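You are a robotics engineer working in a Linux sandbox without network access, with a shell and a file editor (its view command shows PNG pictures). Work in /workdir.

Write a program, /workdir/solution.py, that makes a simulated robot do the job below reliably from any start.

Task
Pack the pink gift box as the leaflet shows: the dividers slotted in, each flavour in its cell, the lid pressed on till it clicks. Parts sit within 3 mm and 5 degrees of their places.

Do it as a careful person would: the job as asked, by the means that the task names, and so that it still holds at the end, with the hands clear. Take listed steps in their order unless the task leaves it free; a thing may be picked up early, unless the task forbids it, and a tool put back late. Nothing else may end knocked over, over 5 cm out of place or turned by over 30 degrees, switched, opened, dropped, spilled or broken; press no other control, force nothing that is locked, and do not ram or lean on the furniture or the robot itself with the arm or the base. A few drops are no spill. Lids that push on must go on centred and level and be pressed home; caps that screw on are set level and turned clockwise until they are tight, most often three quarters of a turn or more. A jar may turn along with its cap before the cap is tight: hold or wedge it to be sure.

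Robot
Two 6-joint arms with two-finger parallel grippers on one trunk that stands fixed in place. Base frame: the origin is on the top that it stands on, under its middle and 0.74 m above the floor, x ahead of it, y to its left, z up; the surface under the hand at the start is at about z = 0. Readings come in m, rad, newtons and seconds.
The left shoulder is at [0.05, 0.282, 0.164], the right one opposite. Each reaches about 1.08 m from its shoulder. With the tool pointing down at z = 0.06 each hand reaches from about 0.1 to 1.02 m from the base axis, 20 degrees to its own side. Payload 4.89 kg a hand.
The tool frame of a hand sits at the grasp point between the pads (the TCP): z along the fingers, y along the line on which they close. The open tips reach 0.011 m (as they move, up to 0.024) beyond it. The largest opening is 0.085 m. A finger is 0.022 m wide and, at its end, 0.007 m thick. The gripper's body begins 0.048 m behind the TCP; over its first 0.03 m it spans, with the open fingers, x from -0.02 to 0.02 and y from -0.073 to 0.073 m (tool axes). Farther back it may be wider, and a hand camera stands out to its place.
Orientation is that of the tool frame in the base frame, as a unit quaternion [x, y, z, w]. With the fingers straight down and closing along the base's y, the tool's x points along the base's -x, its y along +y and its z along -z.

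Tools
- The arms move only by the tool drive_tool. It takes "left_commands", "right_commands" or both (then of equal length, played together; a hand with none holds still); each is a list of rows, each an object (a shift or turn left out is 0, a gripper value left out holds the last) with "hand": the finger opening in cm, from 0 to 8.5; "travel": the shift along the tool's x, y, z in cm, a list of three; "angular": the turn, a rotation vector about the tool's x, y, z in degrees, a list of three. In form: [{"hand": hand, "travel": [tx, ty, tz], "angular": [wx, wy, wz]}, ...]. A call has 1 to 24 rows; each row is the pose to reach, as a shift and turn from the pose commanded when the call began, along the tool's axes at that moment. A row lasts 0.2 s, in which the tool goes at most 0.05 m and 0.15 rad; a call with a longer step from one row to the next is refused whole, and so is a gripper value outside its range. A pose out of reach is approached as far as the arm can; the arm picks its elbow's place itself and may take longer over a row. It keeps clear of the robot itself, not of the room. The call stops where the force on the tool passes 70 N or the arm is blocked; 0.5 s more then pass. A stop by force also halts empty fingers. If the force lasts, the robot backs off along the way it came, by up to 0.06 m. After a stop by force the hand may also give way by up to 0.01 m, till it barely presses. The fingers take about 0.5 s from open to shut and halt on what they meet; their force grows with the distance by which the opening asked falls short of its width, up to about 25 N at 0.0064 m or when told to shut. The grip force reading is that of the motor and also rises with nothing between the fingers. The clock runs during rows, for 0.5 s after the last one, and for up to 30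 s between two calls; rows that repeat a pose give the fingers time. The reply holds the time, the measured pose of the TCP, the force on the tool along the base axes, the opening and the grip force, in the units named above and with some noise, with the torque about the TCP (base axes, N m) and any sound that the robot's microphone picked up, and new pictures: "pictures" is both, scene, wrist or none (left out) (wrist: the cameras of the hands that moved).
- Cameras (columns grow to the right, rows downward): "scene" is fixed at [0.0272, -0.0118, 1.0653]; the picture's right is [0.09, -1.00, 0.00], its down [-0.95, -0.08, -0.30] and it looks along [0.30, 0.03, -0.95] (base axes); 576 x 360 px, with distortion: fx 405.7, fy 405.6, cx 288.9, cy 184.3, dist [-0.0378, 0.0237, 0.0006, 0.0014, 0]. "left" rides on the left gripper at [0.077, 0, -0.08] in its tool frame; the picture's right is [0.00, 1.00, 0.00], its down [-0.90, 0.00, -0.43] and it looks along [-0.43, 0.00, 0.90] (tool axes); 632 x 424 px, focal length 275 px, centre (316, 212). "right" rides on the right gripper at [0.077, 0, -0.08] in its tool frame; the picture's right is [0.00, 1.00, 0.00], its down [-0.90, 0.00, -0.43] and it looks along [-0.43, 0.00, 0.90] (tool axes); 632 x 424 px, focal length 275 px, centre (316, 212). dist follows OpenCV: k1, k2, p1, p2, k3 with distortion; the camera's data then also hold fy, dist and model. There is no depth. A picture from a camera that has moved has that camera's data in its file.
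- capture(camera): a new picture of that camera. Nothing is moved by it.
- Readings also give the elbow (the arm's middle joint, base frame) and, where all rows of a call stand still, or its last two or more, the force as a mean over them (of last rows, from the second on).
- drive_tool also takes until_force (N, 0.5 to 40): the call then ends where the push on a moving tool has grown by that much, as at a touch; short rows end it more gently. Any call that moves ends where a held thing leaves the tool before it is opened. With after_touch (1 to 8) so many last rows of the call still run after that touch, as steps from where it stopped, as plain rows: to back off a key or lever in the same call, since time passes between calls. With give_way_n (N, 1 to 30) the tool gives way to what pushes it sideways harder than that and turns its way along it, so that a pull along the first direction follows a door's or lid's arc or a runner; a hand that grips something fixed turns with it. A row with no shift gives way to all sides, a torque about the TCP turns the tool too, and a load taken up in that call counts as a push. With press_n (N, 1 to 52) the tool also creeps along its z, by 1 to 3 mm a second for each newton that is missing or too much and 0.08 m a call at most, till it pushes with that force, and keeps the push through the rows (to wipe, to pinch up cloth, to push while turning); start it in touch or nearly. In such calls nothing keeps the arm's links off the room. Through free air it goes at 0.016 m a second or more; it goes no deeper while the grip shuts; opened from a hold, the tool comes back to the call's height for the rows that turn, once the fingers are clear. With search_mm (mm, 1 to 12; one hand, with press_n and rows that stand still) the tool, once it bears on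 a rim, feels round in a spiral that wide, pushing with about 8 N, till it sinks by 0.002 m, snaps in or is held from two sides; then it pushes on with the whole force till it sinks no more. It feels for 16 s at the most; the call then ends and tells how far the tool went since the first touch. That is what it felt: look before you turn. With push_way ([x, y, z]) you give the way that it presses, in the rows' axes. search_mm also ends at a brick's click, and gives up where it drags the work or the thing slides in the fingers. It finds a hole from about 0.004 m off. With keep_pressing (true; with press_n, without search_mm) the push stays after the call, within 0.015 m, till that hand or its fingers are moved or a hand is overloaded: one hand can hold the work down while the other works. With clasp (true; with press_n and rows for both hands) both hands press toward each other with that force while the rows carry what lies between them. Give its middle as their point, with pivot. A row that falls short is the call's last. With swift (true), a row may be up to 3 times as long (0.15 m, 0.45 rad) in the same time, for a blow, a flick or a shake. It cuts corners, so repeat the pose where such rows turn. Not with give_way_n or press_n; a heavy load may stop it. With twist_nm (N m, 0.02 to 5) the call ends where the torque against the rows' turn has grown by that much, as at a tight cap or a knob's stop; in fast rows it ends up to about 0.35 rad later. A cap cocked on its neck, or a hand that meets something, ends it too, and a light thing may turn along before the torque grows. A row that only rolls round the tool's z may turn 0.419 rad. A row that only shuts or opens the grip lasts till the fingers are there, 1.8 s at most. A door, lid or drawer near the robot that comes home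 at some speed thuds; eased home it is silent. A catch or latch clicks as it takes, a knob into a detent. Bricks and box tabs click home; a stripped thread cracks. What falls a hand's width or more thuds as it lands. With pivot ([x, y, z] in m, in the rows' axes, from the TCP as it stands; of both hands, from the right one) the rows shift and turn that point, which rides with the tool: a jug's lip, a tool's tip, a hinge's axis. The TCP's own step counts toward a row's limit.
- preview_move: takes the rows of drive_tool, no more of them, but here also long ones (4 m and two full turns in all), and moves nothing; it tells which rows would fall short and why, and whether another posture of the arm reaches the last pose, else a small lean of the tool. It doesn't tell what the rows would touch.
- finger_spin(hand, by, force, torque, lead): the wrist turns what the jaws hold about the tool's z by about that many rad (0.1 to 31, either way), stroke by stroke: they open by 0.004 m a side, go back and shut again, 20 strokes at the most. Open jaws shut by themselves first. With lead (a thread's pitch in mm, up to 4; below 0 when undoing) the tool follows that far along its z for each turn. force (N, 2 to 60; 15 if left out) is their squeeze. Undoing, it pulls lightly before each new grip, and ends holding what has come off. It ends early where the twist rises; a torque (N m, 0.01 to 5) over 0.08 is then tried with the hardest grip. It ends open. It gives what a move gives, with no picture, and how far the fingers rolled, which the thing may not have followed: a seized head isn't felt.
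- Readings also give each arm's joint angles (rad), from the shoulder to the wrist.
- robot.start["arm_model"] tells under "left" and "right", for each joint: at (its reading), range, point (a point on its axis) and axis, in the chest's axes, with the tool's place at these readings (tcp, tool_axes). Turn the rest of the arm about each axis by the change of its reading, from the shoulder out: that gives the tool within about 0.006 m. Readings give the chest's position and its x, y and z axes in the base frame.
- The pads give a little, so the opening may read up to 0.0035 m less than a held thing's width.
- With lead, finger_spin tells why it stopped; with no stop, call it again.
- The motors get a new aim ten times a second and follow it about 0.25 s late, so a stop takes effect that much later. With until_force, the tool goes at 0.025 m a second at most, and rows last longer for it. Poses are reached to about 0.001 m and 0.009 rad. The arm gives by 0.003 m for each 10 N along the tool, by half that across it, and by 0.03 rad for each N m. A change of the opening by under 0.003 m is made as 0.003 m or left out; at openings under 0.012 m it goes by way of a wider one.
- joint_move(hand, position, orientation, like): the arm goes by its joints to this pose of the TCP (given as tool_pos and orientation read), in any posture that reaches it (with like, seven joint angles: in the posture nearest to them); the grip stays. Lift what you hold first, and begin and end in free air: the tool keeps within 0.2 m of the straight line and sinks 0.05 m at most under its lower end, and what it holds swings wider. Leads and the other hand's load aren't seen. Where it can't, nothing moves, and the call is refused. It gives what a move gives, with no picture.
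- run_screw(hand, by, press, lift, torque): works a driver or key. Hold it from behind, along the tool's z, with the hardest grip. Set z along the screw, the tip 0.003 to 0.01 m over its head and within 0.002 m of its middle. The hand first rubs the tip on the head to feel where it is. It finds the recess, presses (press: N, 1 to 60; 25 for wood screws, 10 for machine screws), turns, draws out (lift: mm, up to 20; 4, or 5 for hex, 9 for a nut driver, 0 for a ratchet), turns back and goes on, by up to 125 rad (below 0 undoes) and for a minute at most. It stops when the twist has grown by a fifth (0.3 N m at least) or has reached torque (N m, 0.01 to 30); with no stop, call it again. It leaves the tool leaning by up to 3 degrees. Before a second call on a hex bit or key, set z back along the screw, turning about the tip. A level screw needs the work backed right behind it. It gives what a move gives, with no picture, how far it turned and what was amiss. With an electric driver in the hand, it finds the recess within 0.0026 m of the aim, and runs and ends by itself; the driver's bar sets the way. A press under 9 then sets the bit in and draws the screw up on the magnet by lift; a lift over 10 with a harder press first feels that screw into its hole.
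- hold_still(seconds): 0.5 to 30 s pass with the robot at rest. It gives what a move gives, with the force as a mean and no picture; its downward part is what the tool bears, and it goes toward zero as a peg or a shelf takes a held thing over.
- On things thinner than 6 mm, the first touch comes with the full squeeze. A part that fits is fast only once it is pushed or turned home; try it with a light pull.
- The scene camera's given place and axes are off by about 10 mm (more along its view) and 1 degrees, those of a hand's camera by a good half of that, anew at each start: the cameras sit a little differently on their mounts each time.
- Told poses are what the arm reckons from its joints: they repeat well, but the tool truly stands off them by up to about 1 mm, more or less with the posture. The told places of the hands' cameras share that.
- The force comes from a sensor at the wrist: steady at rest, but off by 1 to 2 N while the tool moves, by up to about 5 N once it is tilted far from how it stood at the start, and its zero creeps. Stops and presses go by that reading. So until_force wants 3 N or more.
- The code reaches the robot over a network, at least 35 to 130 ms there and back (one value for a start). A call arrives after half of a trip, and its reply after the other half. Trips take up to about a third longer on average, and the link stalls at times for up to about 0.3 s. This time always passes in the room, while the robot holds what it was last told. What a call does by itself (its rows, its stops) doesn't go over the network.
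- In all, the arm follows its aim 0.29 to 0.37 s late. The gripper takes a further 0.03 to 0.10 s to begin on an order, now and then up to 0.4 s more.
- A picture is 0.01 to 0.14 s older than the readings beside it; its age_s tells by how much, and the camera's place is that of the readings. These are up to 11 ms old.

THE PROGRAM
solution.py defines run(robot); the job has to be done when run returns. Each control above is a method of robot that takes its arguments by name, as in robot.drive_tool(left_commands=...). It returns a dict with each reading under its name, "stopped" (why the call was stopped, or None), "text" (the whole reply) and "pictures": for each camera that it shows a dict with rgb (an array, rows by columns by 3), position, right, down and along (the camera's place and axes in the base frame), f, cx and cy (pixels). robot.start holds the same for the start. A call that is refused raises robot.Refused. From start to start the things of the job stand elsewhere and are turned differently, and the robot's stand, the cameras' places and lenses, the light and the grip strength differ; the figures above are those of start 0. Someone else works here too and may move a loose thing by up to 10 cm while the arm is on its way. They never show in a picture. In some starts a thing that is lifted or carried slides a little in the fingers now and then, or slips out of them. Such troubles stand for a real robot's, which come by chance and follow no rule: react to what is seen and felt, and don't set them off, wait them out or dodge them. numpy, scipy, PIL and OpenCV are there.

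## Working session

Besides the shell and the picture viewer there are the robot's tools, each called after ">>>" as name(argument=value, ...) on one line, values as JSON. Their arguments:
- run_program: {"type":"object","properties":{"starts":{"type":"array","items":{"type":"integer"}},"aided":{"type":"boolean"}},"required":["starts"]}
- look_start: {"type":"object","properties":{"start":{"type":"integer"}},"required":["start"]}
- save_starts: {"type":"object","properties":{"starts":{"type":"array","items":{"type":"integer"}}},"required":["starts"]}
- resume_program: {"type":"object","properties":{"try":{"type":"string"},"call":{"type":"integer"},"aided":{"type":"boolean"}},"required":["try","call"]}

Start 0 reads:
t: 0.0
left_tool_pos: [0.5481, 0.2514, 0.3308]
left_orientation: [0.0, 1.0, -0.001, 0.0]
left_force: [0.0, 0.0, 0.0]
left_ft_torque: [0.0, 0.0, 0.0]
left_opening: 0.0852
left_finger_force: 0.3
left_joint angles: [0.07, 0.016, 0.0, 1.595, 1.613, 1.569, 0.07]
left_elbow: [0.0661, 0.4129, 0.589]
right_tool_pos: [0.5413, -0.1441, 0.3094]
right_orientation: [0.002, 1.0, -0.001, 0.0]
right_force: [0.0, 0.0, 0.0]
right_ft_torque: [0.0, 0.0, 0.0]
right_opening: 0.0852
right_finger_force: 0.1
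right_joint angles: [0.278, 0.113, 0.0, 1.546, 1.658, 1.571, 0.279]
right_elbow: [0.104, -0.4, 0.5861]
chest position: [-0.0001, 0.0001, 0.1641]
chest axes: [[1.0, 0.0, 0.0], [0.0, 1.0, 0.0], [0.0, 0.0, 1.0]]
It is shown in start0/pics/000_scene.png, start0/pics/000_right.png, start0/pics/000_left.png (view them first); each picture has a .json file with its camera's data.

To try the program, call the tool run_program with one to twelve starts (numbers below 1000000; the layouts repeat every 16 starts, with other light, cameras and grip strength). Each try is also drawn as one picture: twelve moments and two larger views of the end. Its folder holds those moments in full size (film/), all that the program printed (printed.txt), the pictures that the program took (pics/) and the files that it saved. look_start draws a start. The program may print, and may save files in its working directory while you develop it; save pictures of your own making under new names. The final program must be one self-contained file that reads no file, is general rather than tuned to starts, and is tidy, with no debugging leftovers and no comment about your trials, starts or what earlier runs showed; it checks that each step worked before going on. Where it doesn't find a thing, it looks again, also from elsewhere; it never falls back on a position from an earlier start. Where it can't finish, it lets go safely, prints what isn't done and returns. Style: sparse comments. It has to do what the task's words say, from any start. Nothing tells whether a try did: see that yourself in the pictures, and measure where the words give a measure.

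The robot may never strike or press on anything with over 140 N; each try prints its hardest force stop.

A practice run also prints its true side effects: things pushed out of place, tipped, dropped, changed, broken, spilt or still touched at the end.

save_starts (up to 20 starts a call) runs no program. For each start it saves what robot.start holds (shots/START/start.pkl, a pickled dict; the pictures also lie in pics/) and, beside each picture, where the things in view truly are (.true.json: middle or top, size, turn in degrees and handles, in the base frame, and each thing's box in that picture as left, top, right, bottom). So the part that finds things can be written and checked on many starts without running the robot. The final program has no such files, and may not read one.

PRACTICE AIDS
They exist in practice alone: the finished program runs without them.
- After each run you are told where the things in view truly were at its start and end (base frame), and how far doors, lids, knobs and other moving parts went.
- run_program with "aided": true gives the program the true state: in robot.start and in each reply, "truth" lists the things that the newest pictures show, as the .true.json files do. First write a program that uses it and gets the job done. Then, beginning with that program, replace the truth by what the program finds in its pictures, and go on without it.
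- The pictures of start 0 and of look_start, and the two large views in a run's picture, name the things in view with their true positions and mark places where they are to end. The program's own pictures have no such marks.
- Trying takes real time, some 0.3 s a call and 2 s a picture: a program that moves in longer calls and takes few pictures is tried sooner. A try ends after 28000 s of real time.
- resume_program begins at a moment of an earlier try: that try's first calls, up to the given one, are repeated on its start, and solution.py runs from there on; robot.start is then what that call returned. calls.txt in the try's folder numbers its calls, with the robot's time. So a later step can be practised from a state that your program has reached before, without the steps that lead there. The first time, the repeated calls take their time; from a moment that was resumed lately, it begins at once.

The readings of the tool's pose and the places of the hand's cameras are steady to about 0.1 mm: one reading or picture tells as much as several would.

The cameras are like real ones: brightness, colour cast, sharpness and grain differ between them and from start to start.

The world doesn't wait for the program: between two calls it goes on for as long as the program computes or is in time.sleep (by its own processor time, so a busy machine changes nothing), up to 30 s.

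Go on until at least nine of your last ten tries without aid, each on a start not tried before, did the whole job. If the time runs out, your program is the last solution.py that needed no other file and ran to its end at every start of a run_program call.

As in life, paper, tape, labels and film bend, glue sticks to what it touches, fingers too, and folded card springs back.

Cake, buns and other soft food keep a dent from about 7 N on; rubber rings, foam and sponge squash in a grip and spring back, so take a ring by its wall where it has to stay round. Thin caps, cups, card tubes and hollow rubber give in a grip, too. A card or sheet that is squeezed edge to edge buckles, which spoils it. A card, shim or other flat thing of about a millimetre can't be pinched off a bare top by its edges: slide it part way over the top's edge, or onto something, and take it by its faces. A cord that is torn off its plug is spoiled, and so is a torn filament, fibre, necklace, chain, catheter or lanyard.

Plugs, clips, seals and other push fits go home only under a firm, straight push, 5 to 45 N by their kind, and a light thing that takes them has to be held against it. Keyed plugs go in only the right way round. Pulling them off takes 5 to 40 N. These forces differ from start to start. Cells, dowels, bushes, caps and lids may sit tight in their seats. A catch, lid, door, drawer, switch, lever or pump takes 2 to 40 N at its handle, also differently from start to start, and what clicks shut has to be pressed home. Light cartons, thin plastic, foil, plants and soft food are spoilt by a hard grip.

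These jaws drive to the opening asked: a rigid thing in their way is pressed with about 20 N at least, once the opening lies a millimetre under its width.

```bash
cd /workdir; ls -laR . | head -50; cat start0/pics/*.json; nproc; free -g; python3 -V
```

```text
.:
total 16
drwxr-xr-x  4 agent agent 4096 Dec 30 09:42 .
drwxr-xr-x 22 root  root  4096 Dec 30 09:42 ..
drwxr-xr-x  2 agent agent 4096 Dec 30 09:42 pics
drwxr-xr-x  3 agent agent 4096 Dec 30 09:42 start0

./pics:
total 8
drwxr-xr-x 2 agent agent 4096 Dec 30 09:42 .
drwxr-xr-x 4 agent agent 4096 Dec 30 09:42 ..

./start0:
total 12
drwxr-xr-x 3 agent agent 4096 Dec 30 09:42 .
drwxr-xr-x 4 agent agent 4096 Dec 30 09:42 ..
drwxr-xr-x 2 agent agent 4096 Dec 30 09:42 pics

./start0/pics:
total 964
drwxr-xr-x 2 agent agent   4096 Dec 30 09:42 .
drwxr-xr-x 3 agent agent   4096 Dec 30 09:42 ..
-rw-r--r-- 1 agent agent    197 Jan  1  1970 000_left.json
-rw-r--r-- 1 agent agent 319305 Jan  1  1970 000_left.png
-rw-r--r-- 1 agent agent    196 Jan  1  1970 000_right.json
-rw-r--r-- 1 agent agent 333546 Jan  1  1970 000_right.png
-rw-r--r-- 1 agent agent    277 Jan  1  1970 000_scene.json
-rw-r--r-- 1 agent agent 307285 Jan  1  1970 000_scene.png
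{"position": [0.4705, 0.2508, 0.4102], "right": [-0.0002, 1.0, -0.0004], "down": [0.9017, 0.0003, 0.4324], "along": [0.4324, -0.0004, -0.9017], "f": 274.8, "cx": 316.0, "cy": 212.0, "age_s": 0.034}{"position": [0.4645, -0.143, 0.3895], "right": [0.0025, 1.0, -0.0005], "down": [0.9021, -0.002, 0.4315], "along": [0.4316, -0.0015, -0.9021], "f": 274.8, "cx": 316.0, "cy": 212.0, "age_s": 0.042}{"position": [0.0272, -0.0118, 1.0653], "right": [0.0879, -0.9961, 0.0], "down": [-0.9504, -0.0839, -0.2996], "along": [0.2984, 0.0263, -0.9541], "f": 405.7, "cx": 288.9, "cy": 184.3, "fy": 405.6, "dist": [-0.0378, 0.0237, 0.0006, 0.0014, 0], "model": "radial", "age_s": 0.102}2
               total        used        free      shared  buff/cache   available
Mem:               3           0           3           0           0           3
Swap:              0           0           0
Python 3.13.15
```

View /workdir/start0/pics/000_scene.png

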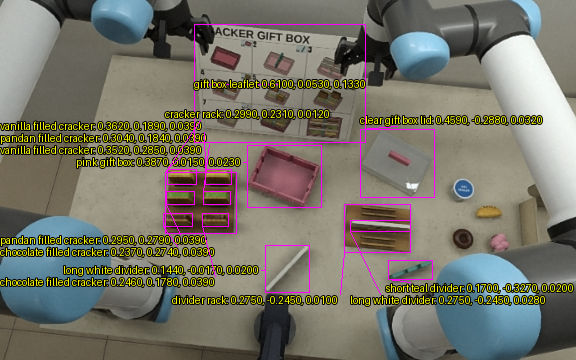

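View /workdir/start0/pics/000_right.png

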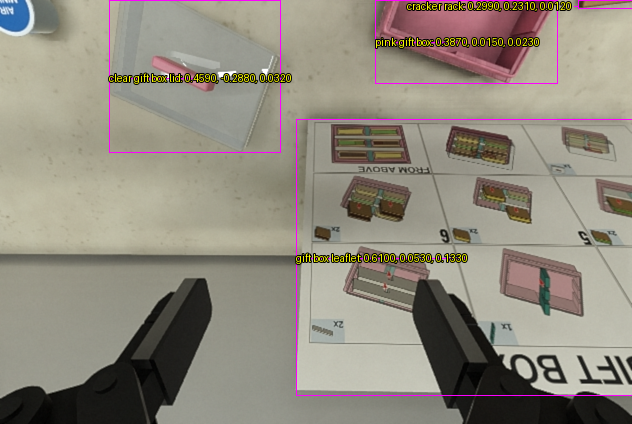

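View /workdir/start0/pics/000_left.png

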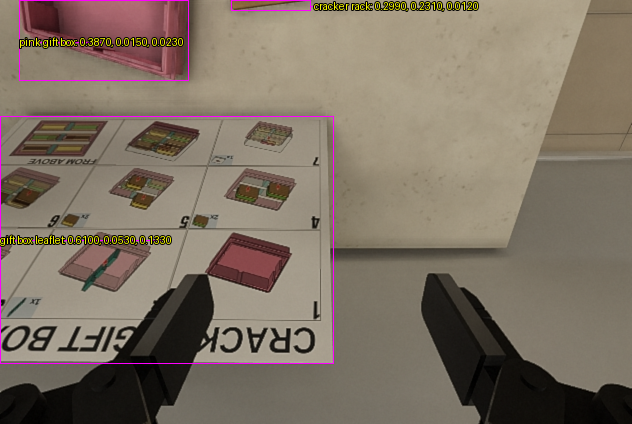

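>>> save_starts(starts=[0,1,2,3,4,5,6,7,8,9,10,11,12,13,14,15])

```text
shots/0: start.pkl, pics/000_scene.true.json, pics/000_right.true.json, pics/000_left.true.json
shots/1: start.pkl, pics/000_scene.true.json, pics/000_right.true.json, pics/000_left.true.json
shots/2: start.pkl, pics/000_scene.true.json, pics/000_right.true.json, pics/000_left.true.json
shots/3: start.pkl, pics/000_scene.true.json, pics/000_right.true.json, pics/000_left.true.json
shots/4: start.pkl, pics/000_scene.true.json, pics/000_right.true.json, pics/000_left.true.json
shots/5: start.pkl, pics/000_scene.true.json, pics/000_right.true.json, pics/000_left.true.json
shots/6: start.pkl, pics/000_scene.true.json, pics/000_right.true.json, pics/000_left.true.json
shots/7: start.pkl, pics/000_scene.true.json, pics/000_right.true.json, pics/000_left.true.json
shots/8: start.pkl, pics/000_scene.true.json, pics/000_right.true.json, pics/000_left.true.json
shots/9: start.pkl, pics/000_scene.true.json, pics/000_right.true.json, pics/000_left.true.json
shots/10: start.pkl, pics/000_scene.true.json, pics/000_right.true.json, pics/000_left.true.json
shots/11: start.pkl, pics/000_scene.true.json, pics/000_right.true.json, pics/000_left.true.json
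shots/12: start.pkl, pics/000_scene.true.json, pics/000_right.true.json, pics/000_left.true.json
shots/13: start.pkl, pics/000_scene.true.json, pics/000_right.true.json, pics/000_left.true.json
shots/14: start.pkl, pics/000_scene.true.json, pics/000_right.true.json, pics/000_left.true.json
shots/15: start.pkl, pics/000_scene.true.json, pics/000_right.true.json, pics/000_left.true.json
```

```bash
cd /workdir; ls; ls shots/0 shots/0/pics; cat shots/0/pics/*scene*.true.json
```

```text
pics
shots
start0
shots/0:
pics
start.pkl

shots/0/pics:
000_left.json
000_left.png
000_left.true.json
000_right.json
000_right.png
000_right.true.json
000_scene.json
000_scene.png
000_scene.true.json
{"time_s": 0.0, "things": [{"name": "pink gift box", "centre": [0.387, 0.015, 0.023], "size": [0.164, 0.123, 0.046], "yaw": -106.0, "tilt": 0, "foot_top_z": [0.0, 0.046], "box": [247, 145, 321, 207]}, {"name": "short teal divider", "centre": [0.17, -0.327, 0.02], "size": [0.108, 0.01, 0.04], "yaw": 115.0, "tilt": 0, "foot_top_z": [0.0, 0.04], "box": [388, 260, 432, 279]}, {"name": "long white divider", "centre": [0.275, -0.245, 0.028], "size": [0.149, 0.01, 0.04], "yaw": -90.0, "tilt": 0, "foot_top_z": [0.008, 0.048], "box": [350, 220, 410, 231]}, {"name": "long white divider", "centre": [0.144, -0.017, 0.02], "size": [0.149, 0.01, 0.04], "yaw": -38.0, "tilt": 0, "foot_top_z": [0.0, 0.04], "box": [265, 245, 309, 292]}, {"name": "pandan filled cracker", "centre": [0.295, 0.279, 0.039], "size": [0.061, 0.061, 0.022], "yaw": -84.0, "tilt": 90, "foot_top_z": [0.008, 0.069], "box": [166, 191, 194, 204]}, {"name": "vanilla filled cracker", "centre": [0.352, 0.285, 0.039], "size": [0.061, 0.061, 0.022], "yaw": -84.0, "tilt": 90, "foot_top_z": [0.008, 0.069], "box": [167, 169, 196, 184]}, {"name": "chocolate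 filled cracker", "centre": [0.237, 0.274, 0.039], "size": [0.061, 0.061, 0.022], "yaw": -84.0, "tilt": 90, "foot_top_z": [0.008, 0.069], "box": [163, 213, 192, 226]}, {"name": "pandan filled cracker", "centre": [0.304, 0.184, 0.039], "size": [0.061, 0.061, 0.022], "yaw": -84.0, "tilt": 90, "foot_top_z": [0.008, 0.069], "box": [203, 191, 230, 204]}, {"name": "vanilla filled cracker", "centre": [0.362, 0.189, 0.039], "size": [0.061, 0.061, 0.022], "yaw": -84.0, "tilt": 90, "foot_top_z": [0.008, 0.069], "box": [205, 169, 231, 184]}, {"name": "chocolate filled cracker", "centre": [0.246, 0.178, 0.039], "size": [0.061, 0.061, 0.022], "yaw": -84.0, "tilt": 90, "foot_top_z": [0.008, 0.069], "box": [202, 213, 228, 226]}, {"name": "clear gift box lid", "centre": [0.459, -0.288, 0.032], "size": [0.163, 0.122, 0.063], "yaw": 65.0, "tilt": 0, "foot_top_z": [0.0, 0.063], "box": [360, 129, 434, 197]}, {"name": "gift box leaflet", "centre": [0.61, 0.053, 0.133], "size": [0.42, 0.193, 0.265], "yaw": -91.0, "tilt": 0, "foot_top_z": [0.0, 0.265], "box": [194, 24, 365, 142]}, {"name": "cracker rack", "centre": [0.299, 0.231, 0.012], "size": [0.18, 0.17, 0.024], "yaw": -84.0, "tilt": 0, "foot_top_z": [0.0, 0.024], "box": [165, 172, 236, 233]}, {"name": "divider rack", "centre": [0.275, -0.245, 0.01], "size": [0.17, 0.115, 0.02], "yaw": -90.0, "tilt": 0, "foot_top_z": [0.0, 0.02], "box": [344, 204, 410, 252]}]}
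```

```bash
cd /workdir; cat > summ.py <<'E'
import json,pickle,sys
for s in range(16):
    T=json.load(open(f'shots/{s}/pics/000_scene.true.json'))['things']
    st=pickle.load(open(f'shots/{s}/start.pkl','rb'))
    print('==',s, st['left_tool_pos'],st['right_tool_pos'], st['pictures']['scene']['position'], st['chest position'])
    for t in T: print('   ',t['name'],t['centre'],t['size'],t['yaw'],t['tilt'])
print(st.keys()); print(st['text']); print(st['arm_model']); print(st['pictures']['scene'].keys())
E
python3 summ.py
python3 -c "
from PIL import Image
for k in range(4):
    W=Image.new('RGB',(576*3,360*3))
    for i in range(4):
        im=Image.open(f'shots/{k*4+i}/pics/000_scene.png').resize((864,540),Image.LANCZOS)
        W.paste(im,((i%2)*864,(i//2)*540))
    W.save(f'pics/m{k}.png')
"
```

```text
== 0 [0.5481, 0.2514, 0.3308] [0.5413, -0.1441, 0.3094] [ 0.0272 -0.0118  1.0653] [-0.0001, 0.0001, 0.1641]
    pink gift box [0.387, 0.015, 0.023] [0.164, 0.123, 0.046] -106.0 0
    short teal divider [0.17, -0.327, 0.02] [0.108, 0.01, 0.04] 115.0 0
    long white divider [0.275, -0.245, 0.028] [0.149, 0.01, 0.04] -90.0 0
    long white divider [0.144, -0.017, 0.02] [0.149, 0.01, 0.04] -38.0 0
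    pandan filled cracker [0.295, 0.279, 0.039] [0.061, 0.061, 0.022] -84.0 90
    vanilla filled cracker [0.352, 0.285, 0.039] [0.061, 0.061, 0.022] -84.0 90
    chocolate filled cracker [0.237, 0.274, 0.039] [0.061, 0.061, 0.022] -84.0 90
    pandan filled cracker [0.304, 0.184, 0.039] [0.061, 0.061, 0.022] -84.0 90
    vanilla filled cracker [0.362, 0.189, 0.039] [0.061, 0.061, 0.022] -84.0 90
    chocolate filled cracker [0.246, 0.178, 0.039] [0.061, 0.061, 0.022] -84.0 90
    clear gift box lid [0.459, -0.288, 0.032] [0.163, 0.122, 0.063] 65.0 0
    gift box leaflet [0.61, 0.053, 0.133] [0.42, 0.193, 0.265] -91.0 0
    cracker rack [0.299, 0.231, 0.012] [0.18, 0.17, 0.024] -84.0 0
    divider rack [0.275, -0.245, 0.01] [0.17, 0.115, 0.02] -90.0 0
== 1 [0.6378, 0.4791, 0.3133] [0.4749, 0.0002, 0.2635] [ 0.0297 -0.8437  0.5043] [0.0, -0.0, 0.164]
    pink gift box [0.358, 0.017, 0.023] [0.164, 0.123, 0.046] 128.0 0
    short teal divider [0.149, -0.32, 0.005] [0.108, 0.01, 0.04] -1.0 90
    long white divider [0.161, 0.113, 0.02] [0.149, 0.01, 0.04] -131.0 0
    long white divider [0.252, -0.196, 0.028] [0.149, 0.01, 0.04] -84.0 0
    pandan filled cracker [0.348, 0.293, 0.039] [0.061, 0.061, 0.022] -97.0 90
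    vanilla filled cracker [0.405, 0.285, 0.039] [0.061, 0.061, 0.022] -97.0 90
    chocolate filled cracker [0.29, 0.3, 0.039] [0.061, 0.061, 0.022] -97.0 90
    pandan filled cracker [0.336, 0.197, 0.039] [0.061, 0.061, 0.022] -97.0 90
    vanilla filled cracker [0.393, 0.19, 0.039] [0.061, 0.061, 0.022] -97.0 90
    chocolate filled cracker [0.278, 0.205, 0.039] [0.061, 0.061, 0.022] -97.0 90
    clear gift box lid [0.402, -0.205, 0.032] [0.163, 0.122, 0.063] -99.0 0
    gift box leaflet [0.617, 0.014, 0.133] [0.42, 0.193, 0.265] -89.0 0
    cracker rack [0.342, 0.245, 0.012] [0.18, 0.17, 0.024] -97.0 0
    divider rack [0.212, -0.2, 0.01] [0.17, 0.115, 0.02] -84.0 0
== 2 [0.5357, 0.1664, 0.3065] [0.6578, -0.4439, 0.2933] [ 0.0211 -0.8902  0.5528] [0.0002, -0.0002, 0.1638]
    pink gift box [0.265, -0.103, 0.023] [0.164, 0.123, 0.046] 69.0 0
    long white divider [0.419, -0.198, 0.02] [0.149, 0.01, 0.04] -64.0 0
    long white divider [0.297, -0.33, 0.028] [0.149, 0.01, 0.04] -95.0 0
    pandan filled cracker [0.392, 0.161, 0.039] [0.061, 0.061, 0.022] -98.0 90
    vanilla filled cracker [0.45, 0.153, 0.039] [0.061, 0.061, 0.022] -98.0 90
    chocolate filled cracker [0.335, 0.168, 0.039] [0.061, 0.061, 0.022] -98.0 90
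    pandan filled cracker [0.38, 0.065, 0.039] [0.061, 0.061, 0.022] -98.0 90
    vanilla filled cracker [0.437, 0.058, 0.039] [0.061, 0.061, 0.022] -98.0 90
    chocolate filled cracker [0.322, 0.073, 0.039] [0.061, 0.061, 0.022] -98.0 90
    clear gift box lid [0.495, -0.411, 0.032] [0.163, 0.122, 0.063] 16.0 0
    cracker rack [0.386, 0.113, 0.012] [0.18, 0.17, 0.024] -98.0 0
    gift box leaflet [0.619, -0.098, 0.133] [0.42, 0.193, 0.265] -89.0 0
    drink [0.395, -0.565, 0.02] [0.055, 0.055, 0.04] -90.0 0Traceback (most recent call last):
  File "/workdir/summ.py", line 6, in <module>
    for t in T: print('   ',t['name'],t['centre'],t['size'],t['yaw'],t['tilt'])
                                                  ~^^^^^^^^
KeyError: 'size'
```

View /workdir/pics/m0.png

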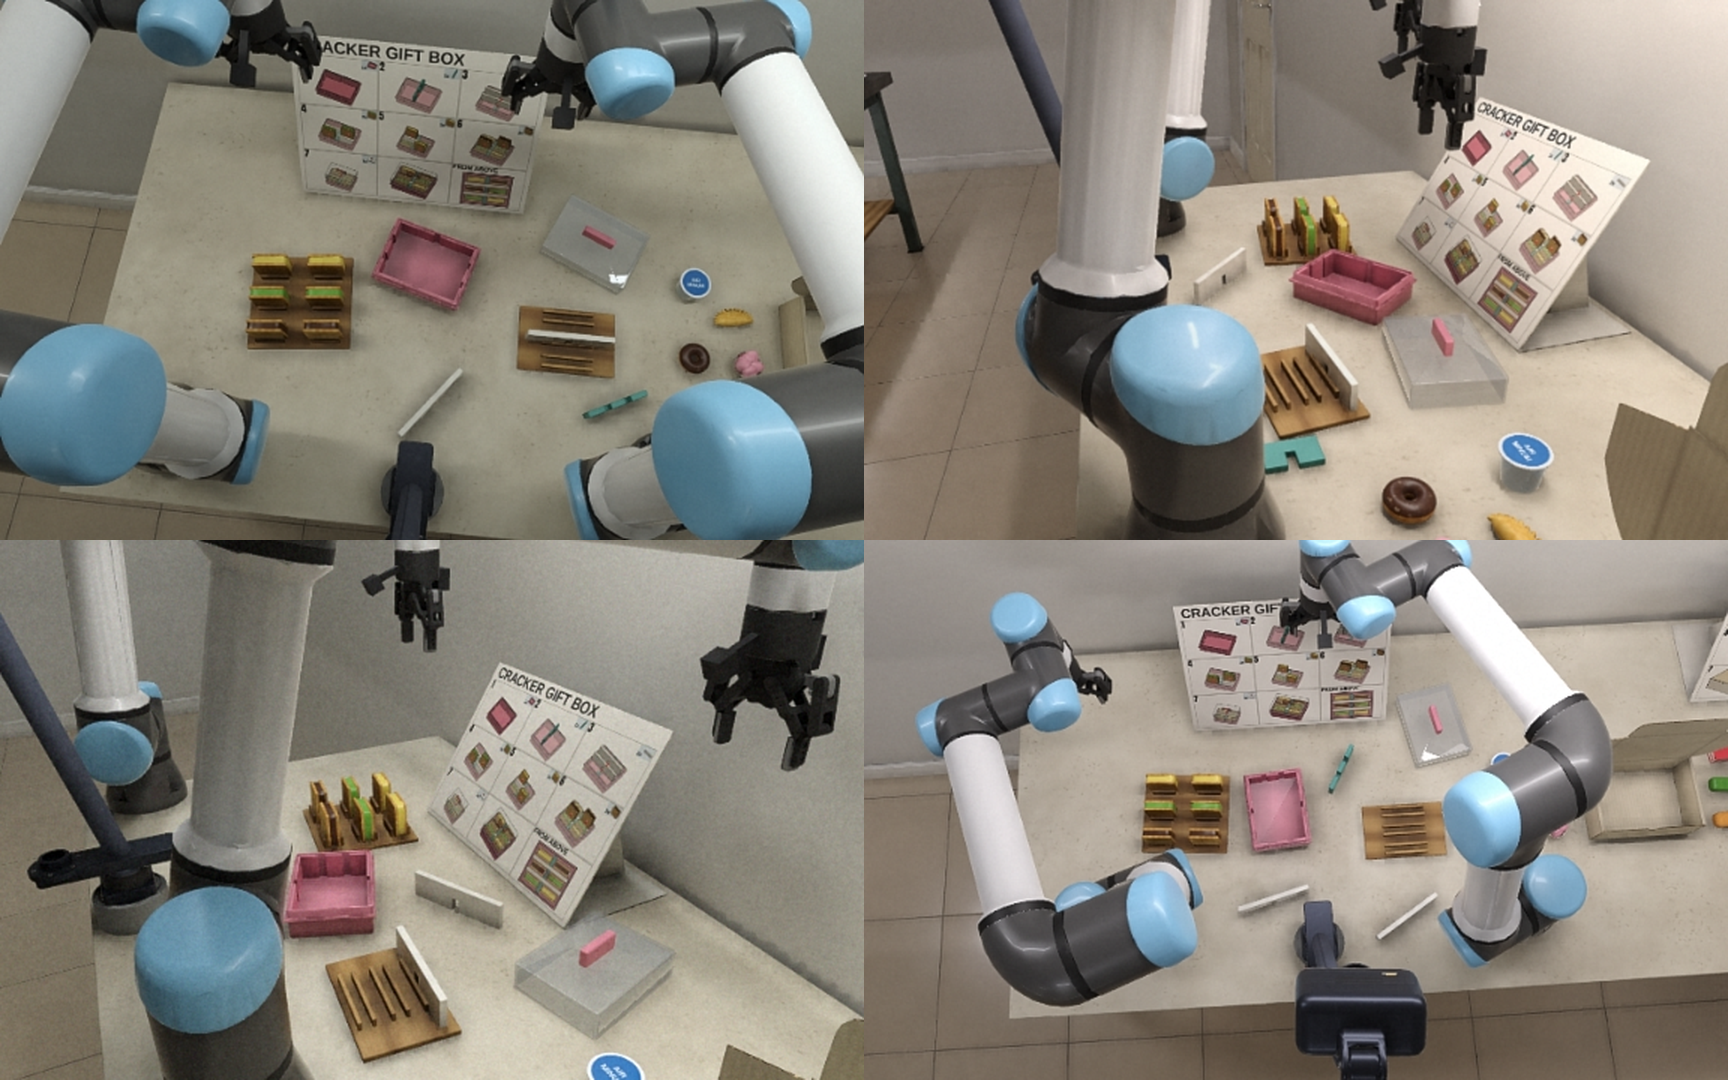

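```bash
cd /workdir; cat > summ.py <<'E'
import json,pickle,sys
for s in range(16):
    T={}
    for c in ['scene','left','right']:
        for t in json.load(open(f'shots/{s}/pics/000_{c}.true.json'))['things']:
            T[(t['name'],str(t.get('centre')))]=t
    st=pickle.load(open(f'shots/{s}/start.pkl','rb'))
    print('==',s, st['left_tool_pos'],st['right_tool_pos'], st['pictures']['scene']['position'])
    for t in T.values():
        if 'filled' in t['name']: continue
        if 'size' not in t: print('   ',t); continue
        print('   ',t['name'],t['centre'],t['size'] if not any(k in t['name'] for k in ['divider','gift','rack']) else '',t['yaw'],t['tilt'])
print(st.keys()); print(st['text']); print(st['arm_model']); print(st['pictures']['scene'].keys())
E
python3 summ.py
```

```text
== 0 [0.5481, 0.2514, 0.3308] [0.5413, -0.1441, 0.3094] [ 0.0272 -0.0118  1.0653]
    pink gift box [0.387, 0.015, 0.023]  -106.0 0
    short teal divider [0.17, -0.327, 0.02]  115.0 0
    long white divider [0.275, -0.245, 0.028]  -90.0 0
    long white divider [0.144, -0.017, 0.02]  -38.0 0
    clear gift box lid [0.459, -0.288, 0.032]  65.0 0
    gift box leaflet [0.61, 0.053, 0.133]  -91.0 0
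    cracker rack [0.299, 0.231, 0.012]  -84.0 0
    divider rack [0.275, -0.245, 0.01]  -90.0 0
== 1 [0.6378, 0.4791, 0.3133] [0.4749, 0.0002, 0.2635] [ 0.0297 -0.8437  0.5043]
    pink gift box [0.358, 0.017, 0.023]  128.0 0
    short teal divider [0.149, -0.32, 0.005]  -1.0 90
    long white divider [0.161, 0.113, 0.02]  -131.0 0
    long white divider [0.252, -0.196, 0.028]  -84.0 0
    clear gift box lid [0.402, -0.205, 0.032]  -99.0 0
    gift box leaflet [0.617, 0.014, 0.133]  -89.0 0
    cracker rack [0.342, 0.245, 0.012]  -97.0 0
    divider rack [0.212, -0.2, 0.01]  -84.0 0
== 2 [0.5357, 0.1664, 0.3065] [0.6578, -0.4439, 0.2933] [ 0.0211 -0.8902  0.5528]
    pink gift box [0.265, -0.103, 0.023]  69.0 0
    long white divider [0.419, -0.198, 0.02]  -64.0 0
    long white divider [0.297, -0.33, 0.028]  -95.0 0
    clear gift box lid [0.495, -0.411, 0.032]  16.0 0
    cracker rack [0.386, 0.113, 0.012]  -98.0 0
    gift box leaflet [0.619, -0.098, 0.133]  -89.0 0
    drink [0.395, -0.565, 0.02] [0.055, 0.055, 0.04] -90.0 0
    {'name': 'snack box left lid wing', 'centre': [0.379, -0.715, 0.146], 'handles': [[0.379, -0.688, 0.162]], 'moves': 'turns', 'axis': [0.0, 0.0, 1.0], 'pivot': [0.379, -0.742, 0.143], 'now': 0.0, 'shut_open': [90.0, 0.0]}
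== 3 [0.4451, 0.4149, 0.2754] [0.5604, -0.0353, 0.2691] [-0.1248  0.0471  1.4686]
    pink gift box [0.282, 0.068, 0.023]  5.0 0
    short teal divider [0.364, -0.072, 0.02]  151.0 0
    long white divider [0.095, 0.086, 0.02]  -75.0 0
    long white divider [0.043, -0.18, 0.02]  -58.0 0
    clear gift box lid [0.452, -0.279, 0.032]  -169.0 0
    gift box leaflet [0.574, 0.03, 0.133]  -90.0 0
    cracker rack [0.291, 0.263, 0.012]  -94.0 0
== 4 [0.5748, 0.2189, 0.3049] [0.622, -0.3228, 0.2654] [ 0.0536 -0.2121  1.0876]
    pink gift box [0.179, -0.05, 0.023]  180.0 0
    short teal divider [0.449, 0.003, 0.02]  -42.0 0
    long white divider [0.069, -0.229, 0.02]  112.0 0
    long white divider [0.324, -0.063, 0.02]  59.0 0
    clear gift box lid [0.419, -0.32, 0.032]  88.0 0
    gift box leaflet [0.609, -0.09, 0.133]  -90.0 0
    drink [0.395, -0.515, 0.02] [0.055, 0.055, 0.04] -90.0 0
    cracker rack [0.305, 0.189, 0.012]  -56.0 0
    divider rack [0.275, -0.295, 0.01]  -90.0 0
    {'name': 'snack box left lid wing', 'centre': [0.379, -0.665, 0.146], 'handles': [[0.379, -0.638, 0.162]], 'moves': 'turns', 'axis': [0.0, 0.0, 1.0], 'pivot': [0.379, -0.692, 0.143], 'now': 0.0, 'shut_open': [90.0, 0.0]}
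== 5 [0.5082, 0.3674, 0.3346] [0.5407, -0.149, 0.3368] [0.0528 0.0636 1.0696]
    pink gift box [0.41, 0.016, 0.023]  117.0 0
    short teal divider [0.182, 0.037, 0.02]  27.0 0
    long white divider [0.286, -0.235, 0.028]  -95.0 0
    long white divider [0.098, -0.095, 0.02]  103.0 0
    clear gift box lid [0.436, -0.219, 0.032]  -92.0 0
    gift box leaflet [0.616, 0.068, 0.133]  -90.0 0
    divider rack [0.286, -0.235, 0.01]  -95.0 0
    drink [0.395, -0.415, 0.02] [0.055, 0.055, 0.04] -90.0 0
== 6 [0.5369, 0.164, 0.2711] [0.5048, -0.244, 0.3506] [-0.0686  0.6345  0.6674]
    pink gift box [0.339, -0.036, 0.023]  -7.0 0
    long white divider [0.378, -0.165, 0.02]  164.0 0
    long white divider [0.13, -0.187, 0.02]  39.0 0
    clear gift box lid [0.499, -0.345, 0.032]  100.0 0
    gift box leaflet [0.584, -0.021, 0.133]  -94.0 0
    cracker rack [0.274, 0.174, 0.012]  -73.0 0
    divider rack [0.275, -0.295, 0.01]  -90.0 0
    drink [0.395, -0.515, 0.02] [0.055, 0.055, 0.04] -90.0 0
== 7 [0.5032, 0.249, 0.2739] [0.6714, -0.341, 0.2804] [0.0497 0.4196 0.9328]
    pink gift box [0.202, -0.082, 0.023]  -62.0 0
    short teal divider [0.091, -0.252, 0.02]  -146.0 0
    long white divider [0.389, -0.147, 0.02]  -165.0 0
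    long white divider [0.334, -0.299, 0.028]  -92.0 0
    clear gift box lid [0.435, -0.295, 0.032]  -90.0 0
    cracker rack [0.307, 0.19, 0.012]  -64.0 0
    gift box leaflet [0.61, -0.058, 0.133]  -90.0 0
    drink [0.395, -0.515, 0.02] [0.055, 0.055, 0.04] -90.0 0
== 8 [0.5875, 0.3719, 0.3295] [0.6424, -0.1599, 0.2618] [-0.4856 -1.1965  1.0687]
    pink gift box [0.416, 0.01, 0.023]  -8.0 0
    short teal divider [0.191, 0.035, 0.02]  -65.0 0
    long white divider [0.28, -0.03, 0.02]  -78.0 0
    clear gift box lid [0.43, -0.27, 0.032]  -83.0 0
    gift box leaflet [0.624, -0.02, 0.133]  -90.0 0
== 9 [0.6487, 0.293, 0.2701] [0.5447, -0.1349, 0.2695] [0.0762 0.783  0.5677]
    pink gift box [0.244, -0.001, 0.023]  54.0 0
    long white divider [0.302, -0.145, 0.02]  167.0 0
    long white divider [0.437, -0.127, 0.02]  -59.0 0
    clear gift box lid [0.519, -0.323, 0.032]  -2.0 0
    gift box leaflet [0.601, 0.011, 0.133]  -89.0 0
    divider rack [0.275, -0.245, 0.01]  -90.0 0
    drink [0.395, -0.465, 0.02] [0.055, 0.055, 0.04] -90.0 0
== 10 [0.3495, 0.4848, 0.2584] [0.4718, 0.0526, 0.2507] [ 0.0997 -0.1355  1.016 ]
    pink gift box [0.119, 0.159, 0.023]  109.0 0
    short teal divider [0.107, -0.051, 0.02]  -142.0 0
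    long white divider [0.303, 0.15, 0.02]  157.0 0
    long white divider [0.434, 0.147, 0.02]  -117.0 0
    clear gift box lid [0.426, -0.045, 0.032]  93.0 0
    gift box leaflet [0.614, 0.174, 0.133]  -90.0 0
    cracker rack [0.406, 0.377, 0.012]  -96.0 0
    divider rack [0.275, -0.045, 0.01]  -90.0 0
    drink [0.395, -0.265, 0.02] [0.055, 0.055, 0.04] -90.0 0
== 11 [0.5667, 0.3222, 0.3276] [0.5341, -0.1734, 0.3312] [ 0.0784 -0.79    0.7094]
    pink gift box [0.369, 0.019, 0.023]  173.0 0
    short teal divider [0.193, -0.057, 0.02]  83.0 0
    long white divider [0.425, -0.124, 0.02]  157.0 0
    long white divider [0.094, -0.145, 0.02]  -100.0 0
    clear gift box lid [0.512, -0.34, 0.032]  -11.0 0
    gift box leaflet [0.62, -0.033, 0.133]  -89.0 0
    cracker rack [0.316, 0.236, 0.012]  -69.0 0
    divider rack [0.275, -0.245, 0.01]  -90.0 0
    drink [0.395, -0.465, 0.02] [0.055, 0.055, 0.04] -90.0 0
== 12 [0.4624, 0.4185, 0.3472] [0.5602, -0.0314, 0.3382] [-0.0387 -0.0809  1.1598]
    pink gift box [0.316, 0.074, 0.023]  90.0 0
    short teal divider [0.11, 0.039, 0.02]  175.0 0
    long white divider [0.076, -0.167, 0.02]  -37.0 0
    long white divider [0.218, 0.08, 0.02]  -81.0 0
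    clear gift box lid [0.491, -0.295, 0.032]  162.0 0
    gift box leaflet [0.539, 0.061, 0.133]  -90.0 0
    cracker rack [0.228, 0.291, 0.012]  -75.0 0
== 13 [0.6434, 0.3216, 0.3093] [0.586, -0.2562, 0.2661] [-0.0873 -0.0162  0.8348]
    pink gift box [0.136, -0.061, 0.023]  -95.0 0
    short teal divider [0.157, -0.269, 0.025]  25.0 6
    long white divider [0.369, -0.135, 0.02]  156.0 0
    long white divider [0.386, -0.021, 0.02]  -130.0 0
    clear gift box lid [0.425, -0.277, 0.032]  -98.0 0
    gift box leaflet [0.615, -0.103, 0.133]  -89.0 0
    drink [0.395, -0.515, 0.02] [0.055, 0.055, 0.04] -90.0 0
    divider rack [0.251, -0.292, 0.01]  -75.0 0
== 14 [0.6188, 0.4194, 0.3068] [0.549, -0.1159, 0.3139] [-0.0207  0.8051  0.7381]
    pink gift box [0.341, -0.042, 0.023]  -163.0 0
    long white divider [0.129, -0.143, 0.02]  75.0 0
    clear gift box lid [0.445, -0.253, 0.032]  -95.0 0
    gift box leaflet [0.624, -0.02, 0.133]  -90.0 0
== 15 [0.6156, 0.3886, 0.2958] [0.535, -0.1665, 0.2955] [-0.0419  0.7892  0.755 ]
    pink gift box [0.281, 0.006, 0.023]  83.0 0
    short teal divider [0.141, -0.057, 0.02]  4.0 0
    long white divider [0.075, -0.236, 0.02]  -61.0 0
    clear gift box lid [0.393, -0.189, 0.032]  -93.0 0
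    gift box leaflet [0.574, 0.03, 0.133]  -90.0 0
    divider rack [0.239, -0.212, 0.01]  -88.0 0
    cracker rack [0.33, 0.239, 0.012]  -55.0 0
dict_keys(['stopped', 'text', 't', 'left_tool_pos', 'left_orientation', 'left_force', 'left_ft_torque', 'left_opening', 'left_finger_force', 'left_joint angles', 'left_elbow', 'right_tool_pos', 'right_orientation', 'right_force', 'right_ft_torque', 'right_opening', 'right_finger_force', 'right_joint angles', 'right_elbow', 'chest position', 'chest axes', 'pictures', 'arm_model'])
t: 0.0
left_tool_pos: [0.6156, 0.3886, 0.2958]
left_orientation: [0.0, 1.0, 0.0, 0.001]
left_force: [0.0, 0.0, 0.0]
left_ft_torque: [0.0, 0.0, 0.0]
left_opening: 0.0851
left_finger_force: 0.1
left_joint angles: [-0.187, 0.12, 0.0, 1.574, 1.695, 1.571, -0.187]
left_elbow: [0.111, 0.4229, 0.586]
right_tool_pos: [0.535, -0.1665, 0.2955]
right_orientation: [0.0, 1.0, 0.0, -0.001]
right_force: [0.0, 0.0, 0.0]
right_ft_torque: [0.0, 0.0, 0.0]
right_opening: 0.0851
right_finger_force: 0.1
right_joint angles: [0.237, 0.079, 0.0, 1.62, 1.696, 1.571, 0.237]
right_elbow: [0.091, -0.4052, 0.5879]
chest position: [-0.0, -0.0002, 0.1641]
chest axes: [[1.0, 0.0, 0.0], [0.0, 1.0, 0.0], [0.0, 0.0, 1.0]]
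{'left': {'at': [-0.1871, 0.11956, 0.0, 1.57464, 1.69524, 1.57062, -0.18727], 'range': [[-2.96706, 2.96706], [-1.65806, 1.95477], [0.0, 0.0], [0.03491, 2.86234], [-1.15192, 4.76475], [-2.96706, 2.96706], [-3.05433, 3.05433]], 'point': [[0.06, 0.42, 0.0], [0.0857, 0.2844, 0.0], [0.0857, 0.2844, 0.0], [0.1111, 0.4226, 0.422], [0.4934, 0.4949, 0.3738], [0.517, 0.3701, 0.3738], [0.6153, 0.3887, 0.2739]], 'axis': [[0.0, 0.0, -1.0], [-0.1859, 0.9826, 0.0], [0.0, 0.0, 0.0], [-0.1859, 0.9826, 0.0], [0.1859, -0.9826, 0.0], [0.9826, 0.1859, 0.0011], [-0.0011, 0.0001, 1.0]], 'slides': [False, False, False, False, False, False, False], 'tcp': [0.6155, 0.3887, 0.1318], 'tool_axes': [[-1.0, 0.0002, -0.0011], [0.0002, 1.0, -0.0001], [0.0011, -0.0001, -1.0]]}, 'right': {'at': [0.23824, 0.07819, 0.0, 1.62036, 1.69646, 1.5701, 0.23806], 'range': [[-2.96706, 2.96706], [-1.65806, 1.95477], [0.0, 0.0], [0.03491, 2.86234], [-1.15192, 4.76475], [-2.96706, 2.96706], [-3.05433, 3.05433]], 'point': [[0.06, -0.42, 0.0], [0.0274, -0.2859, 0.0], [0.0274, -0.2859, 0.0], [0.0906, -0.4054, 0.4237], [0.4684, -0.3136, 0.3738], [0.4385, -0.1902, 0.3738], [0.5354, -0.1666, 0.2736]], 'axis': [[0.0, 0.0, 1.0], [-0.2359, 0.9718, 0.0], [0.0, 0.0, 0.0], [-0.2359, 0.9718, 0.0], [0.2359, -0.9718, 0.0], [-0.9718, -0.2359, 0.002], [-0.0021, 0.0002, -1.0]], 'slides': [False, False, False, False, False, False, False], 'tcp': [0.5351, -0.1666, 0.1316], 'tool_axes': [[-1.0, -0.0001, 0.0021], [-0.0001, 1.0, 0.0002], [-0.0021, 0.0002, -1.0]]}}
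dict_keys(['position', 'right', 'down', 'along', 'f', 'cx', 'cy', 'fy', 'dist', 'model', 'age_s', 'rgb'])
```

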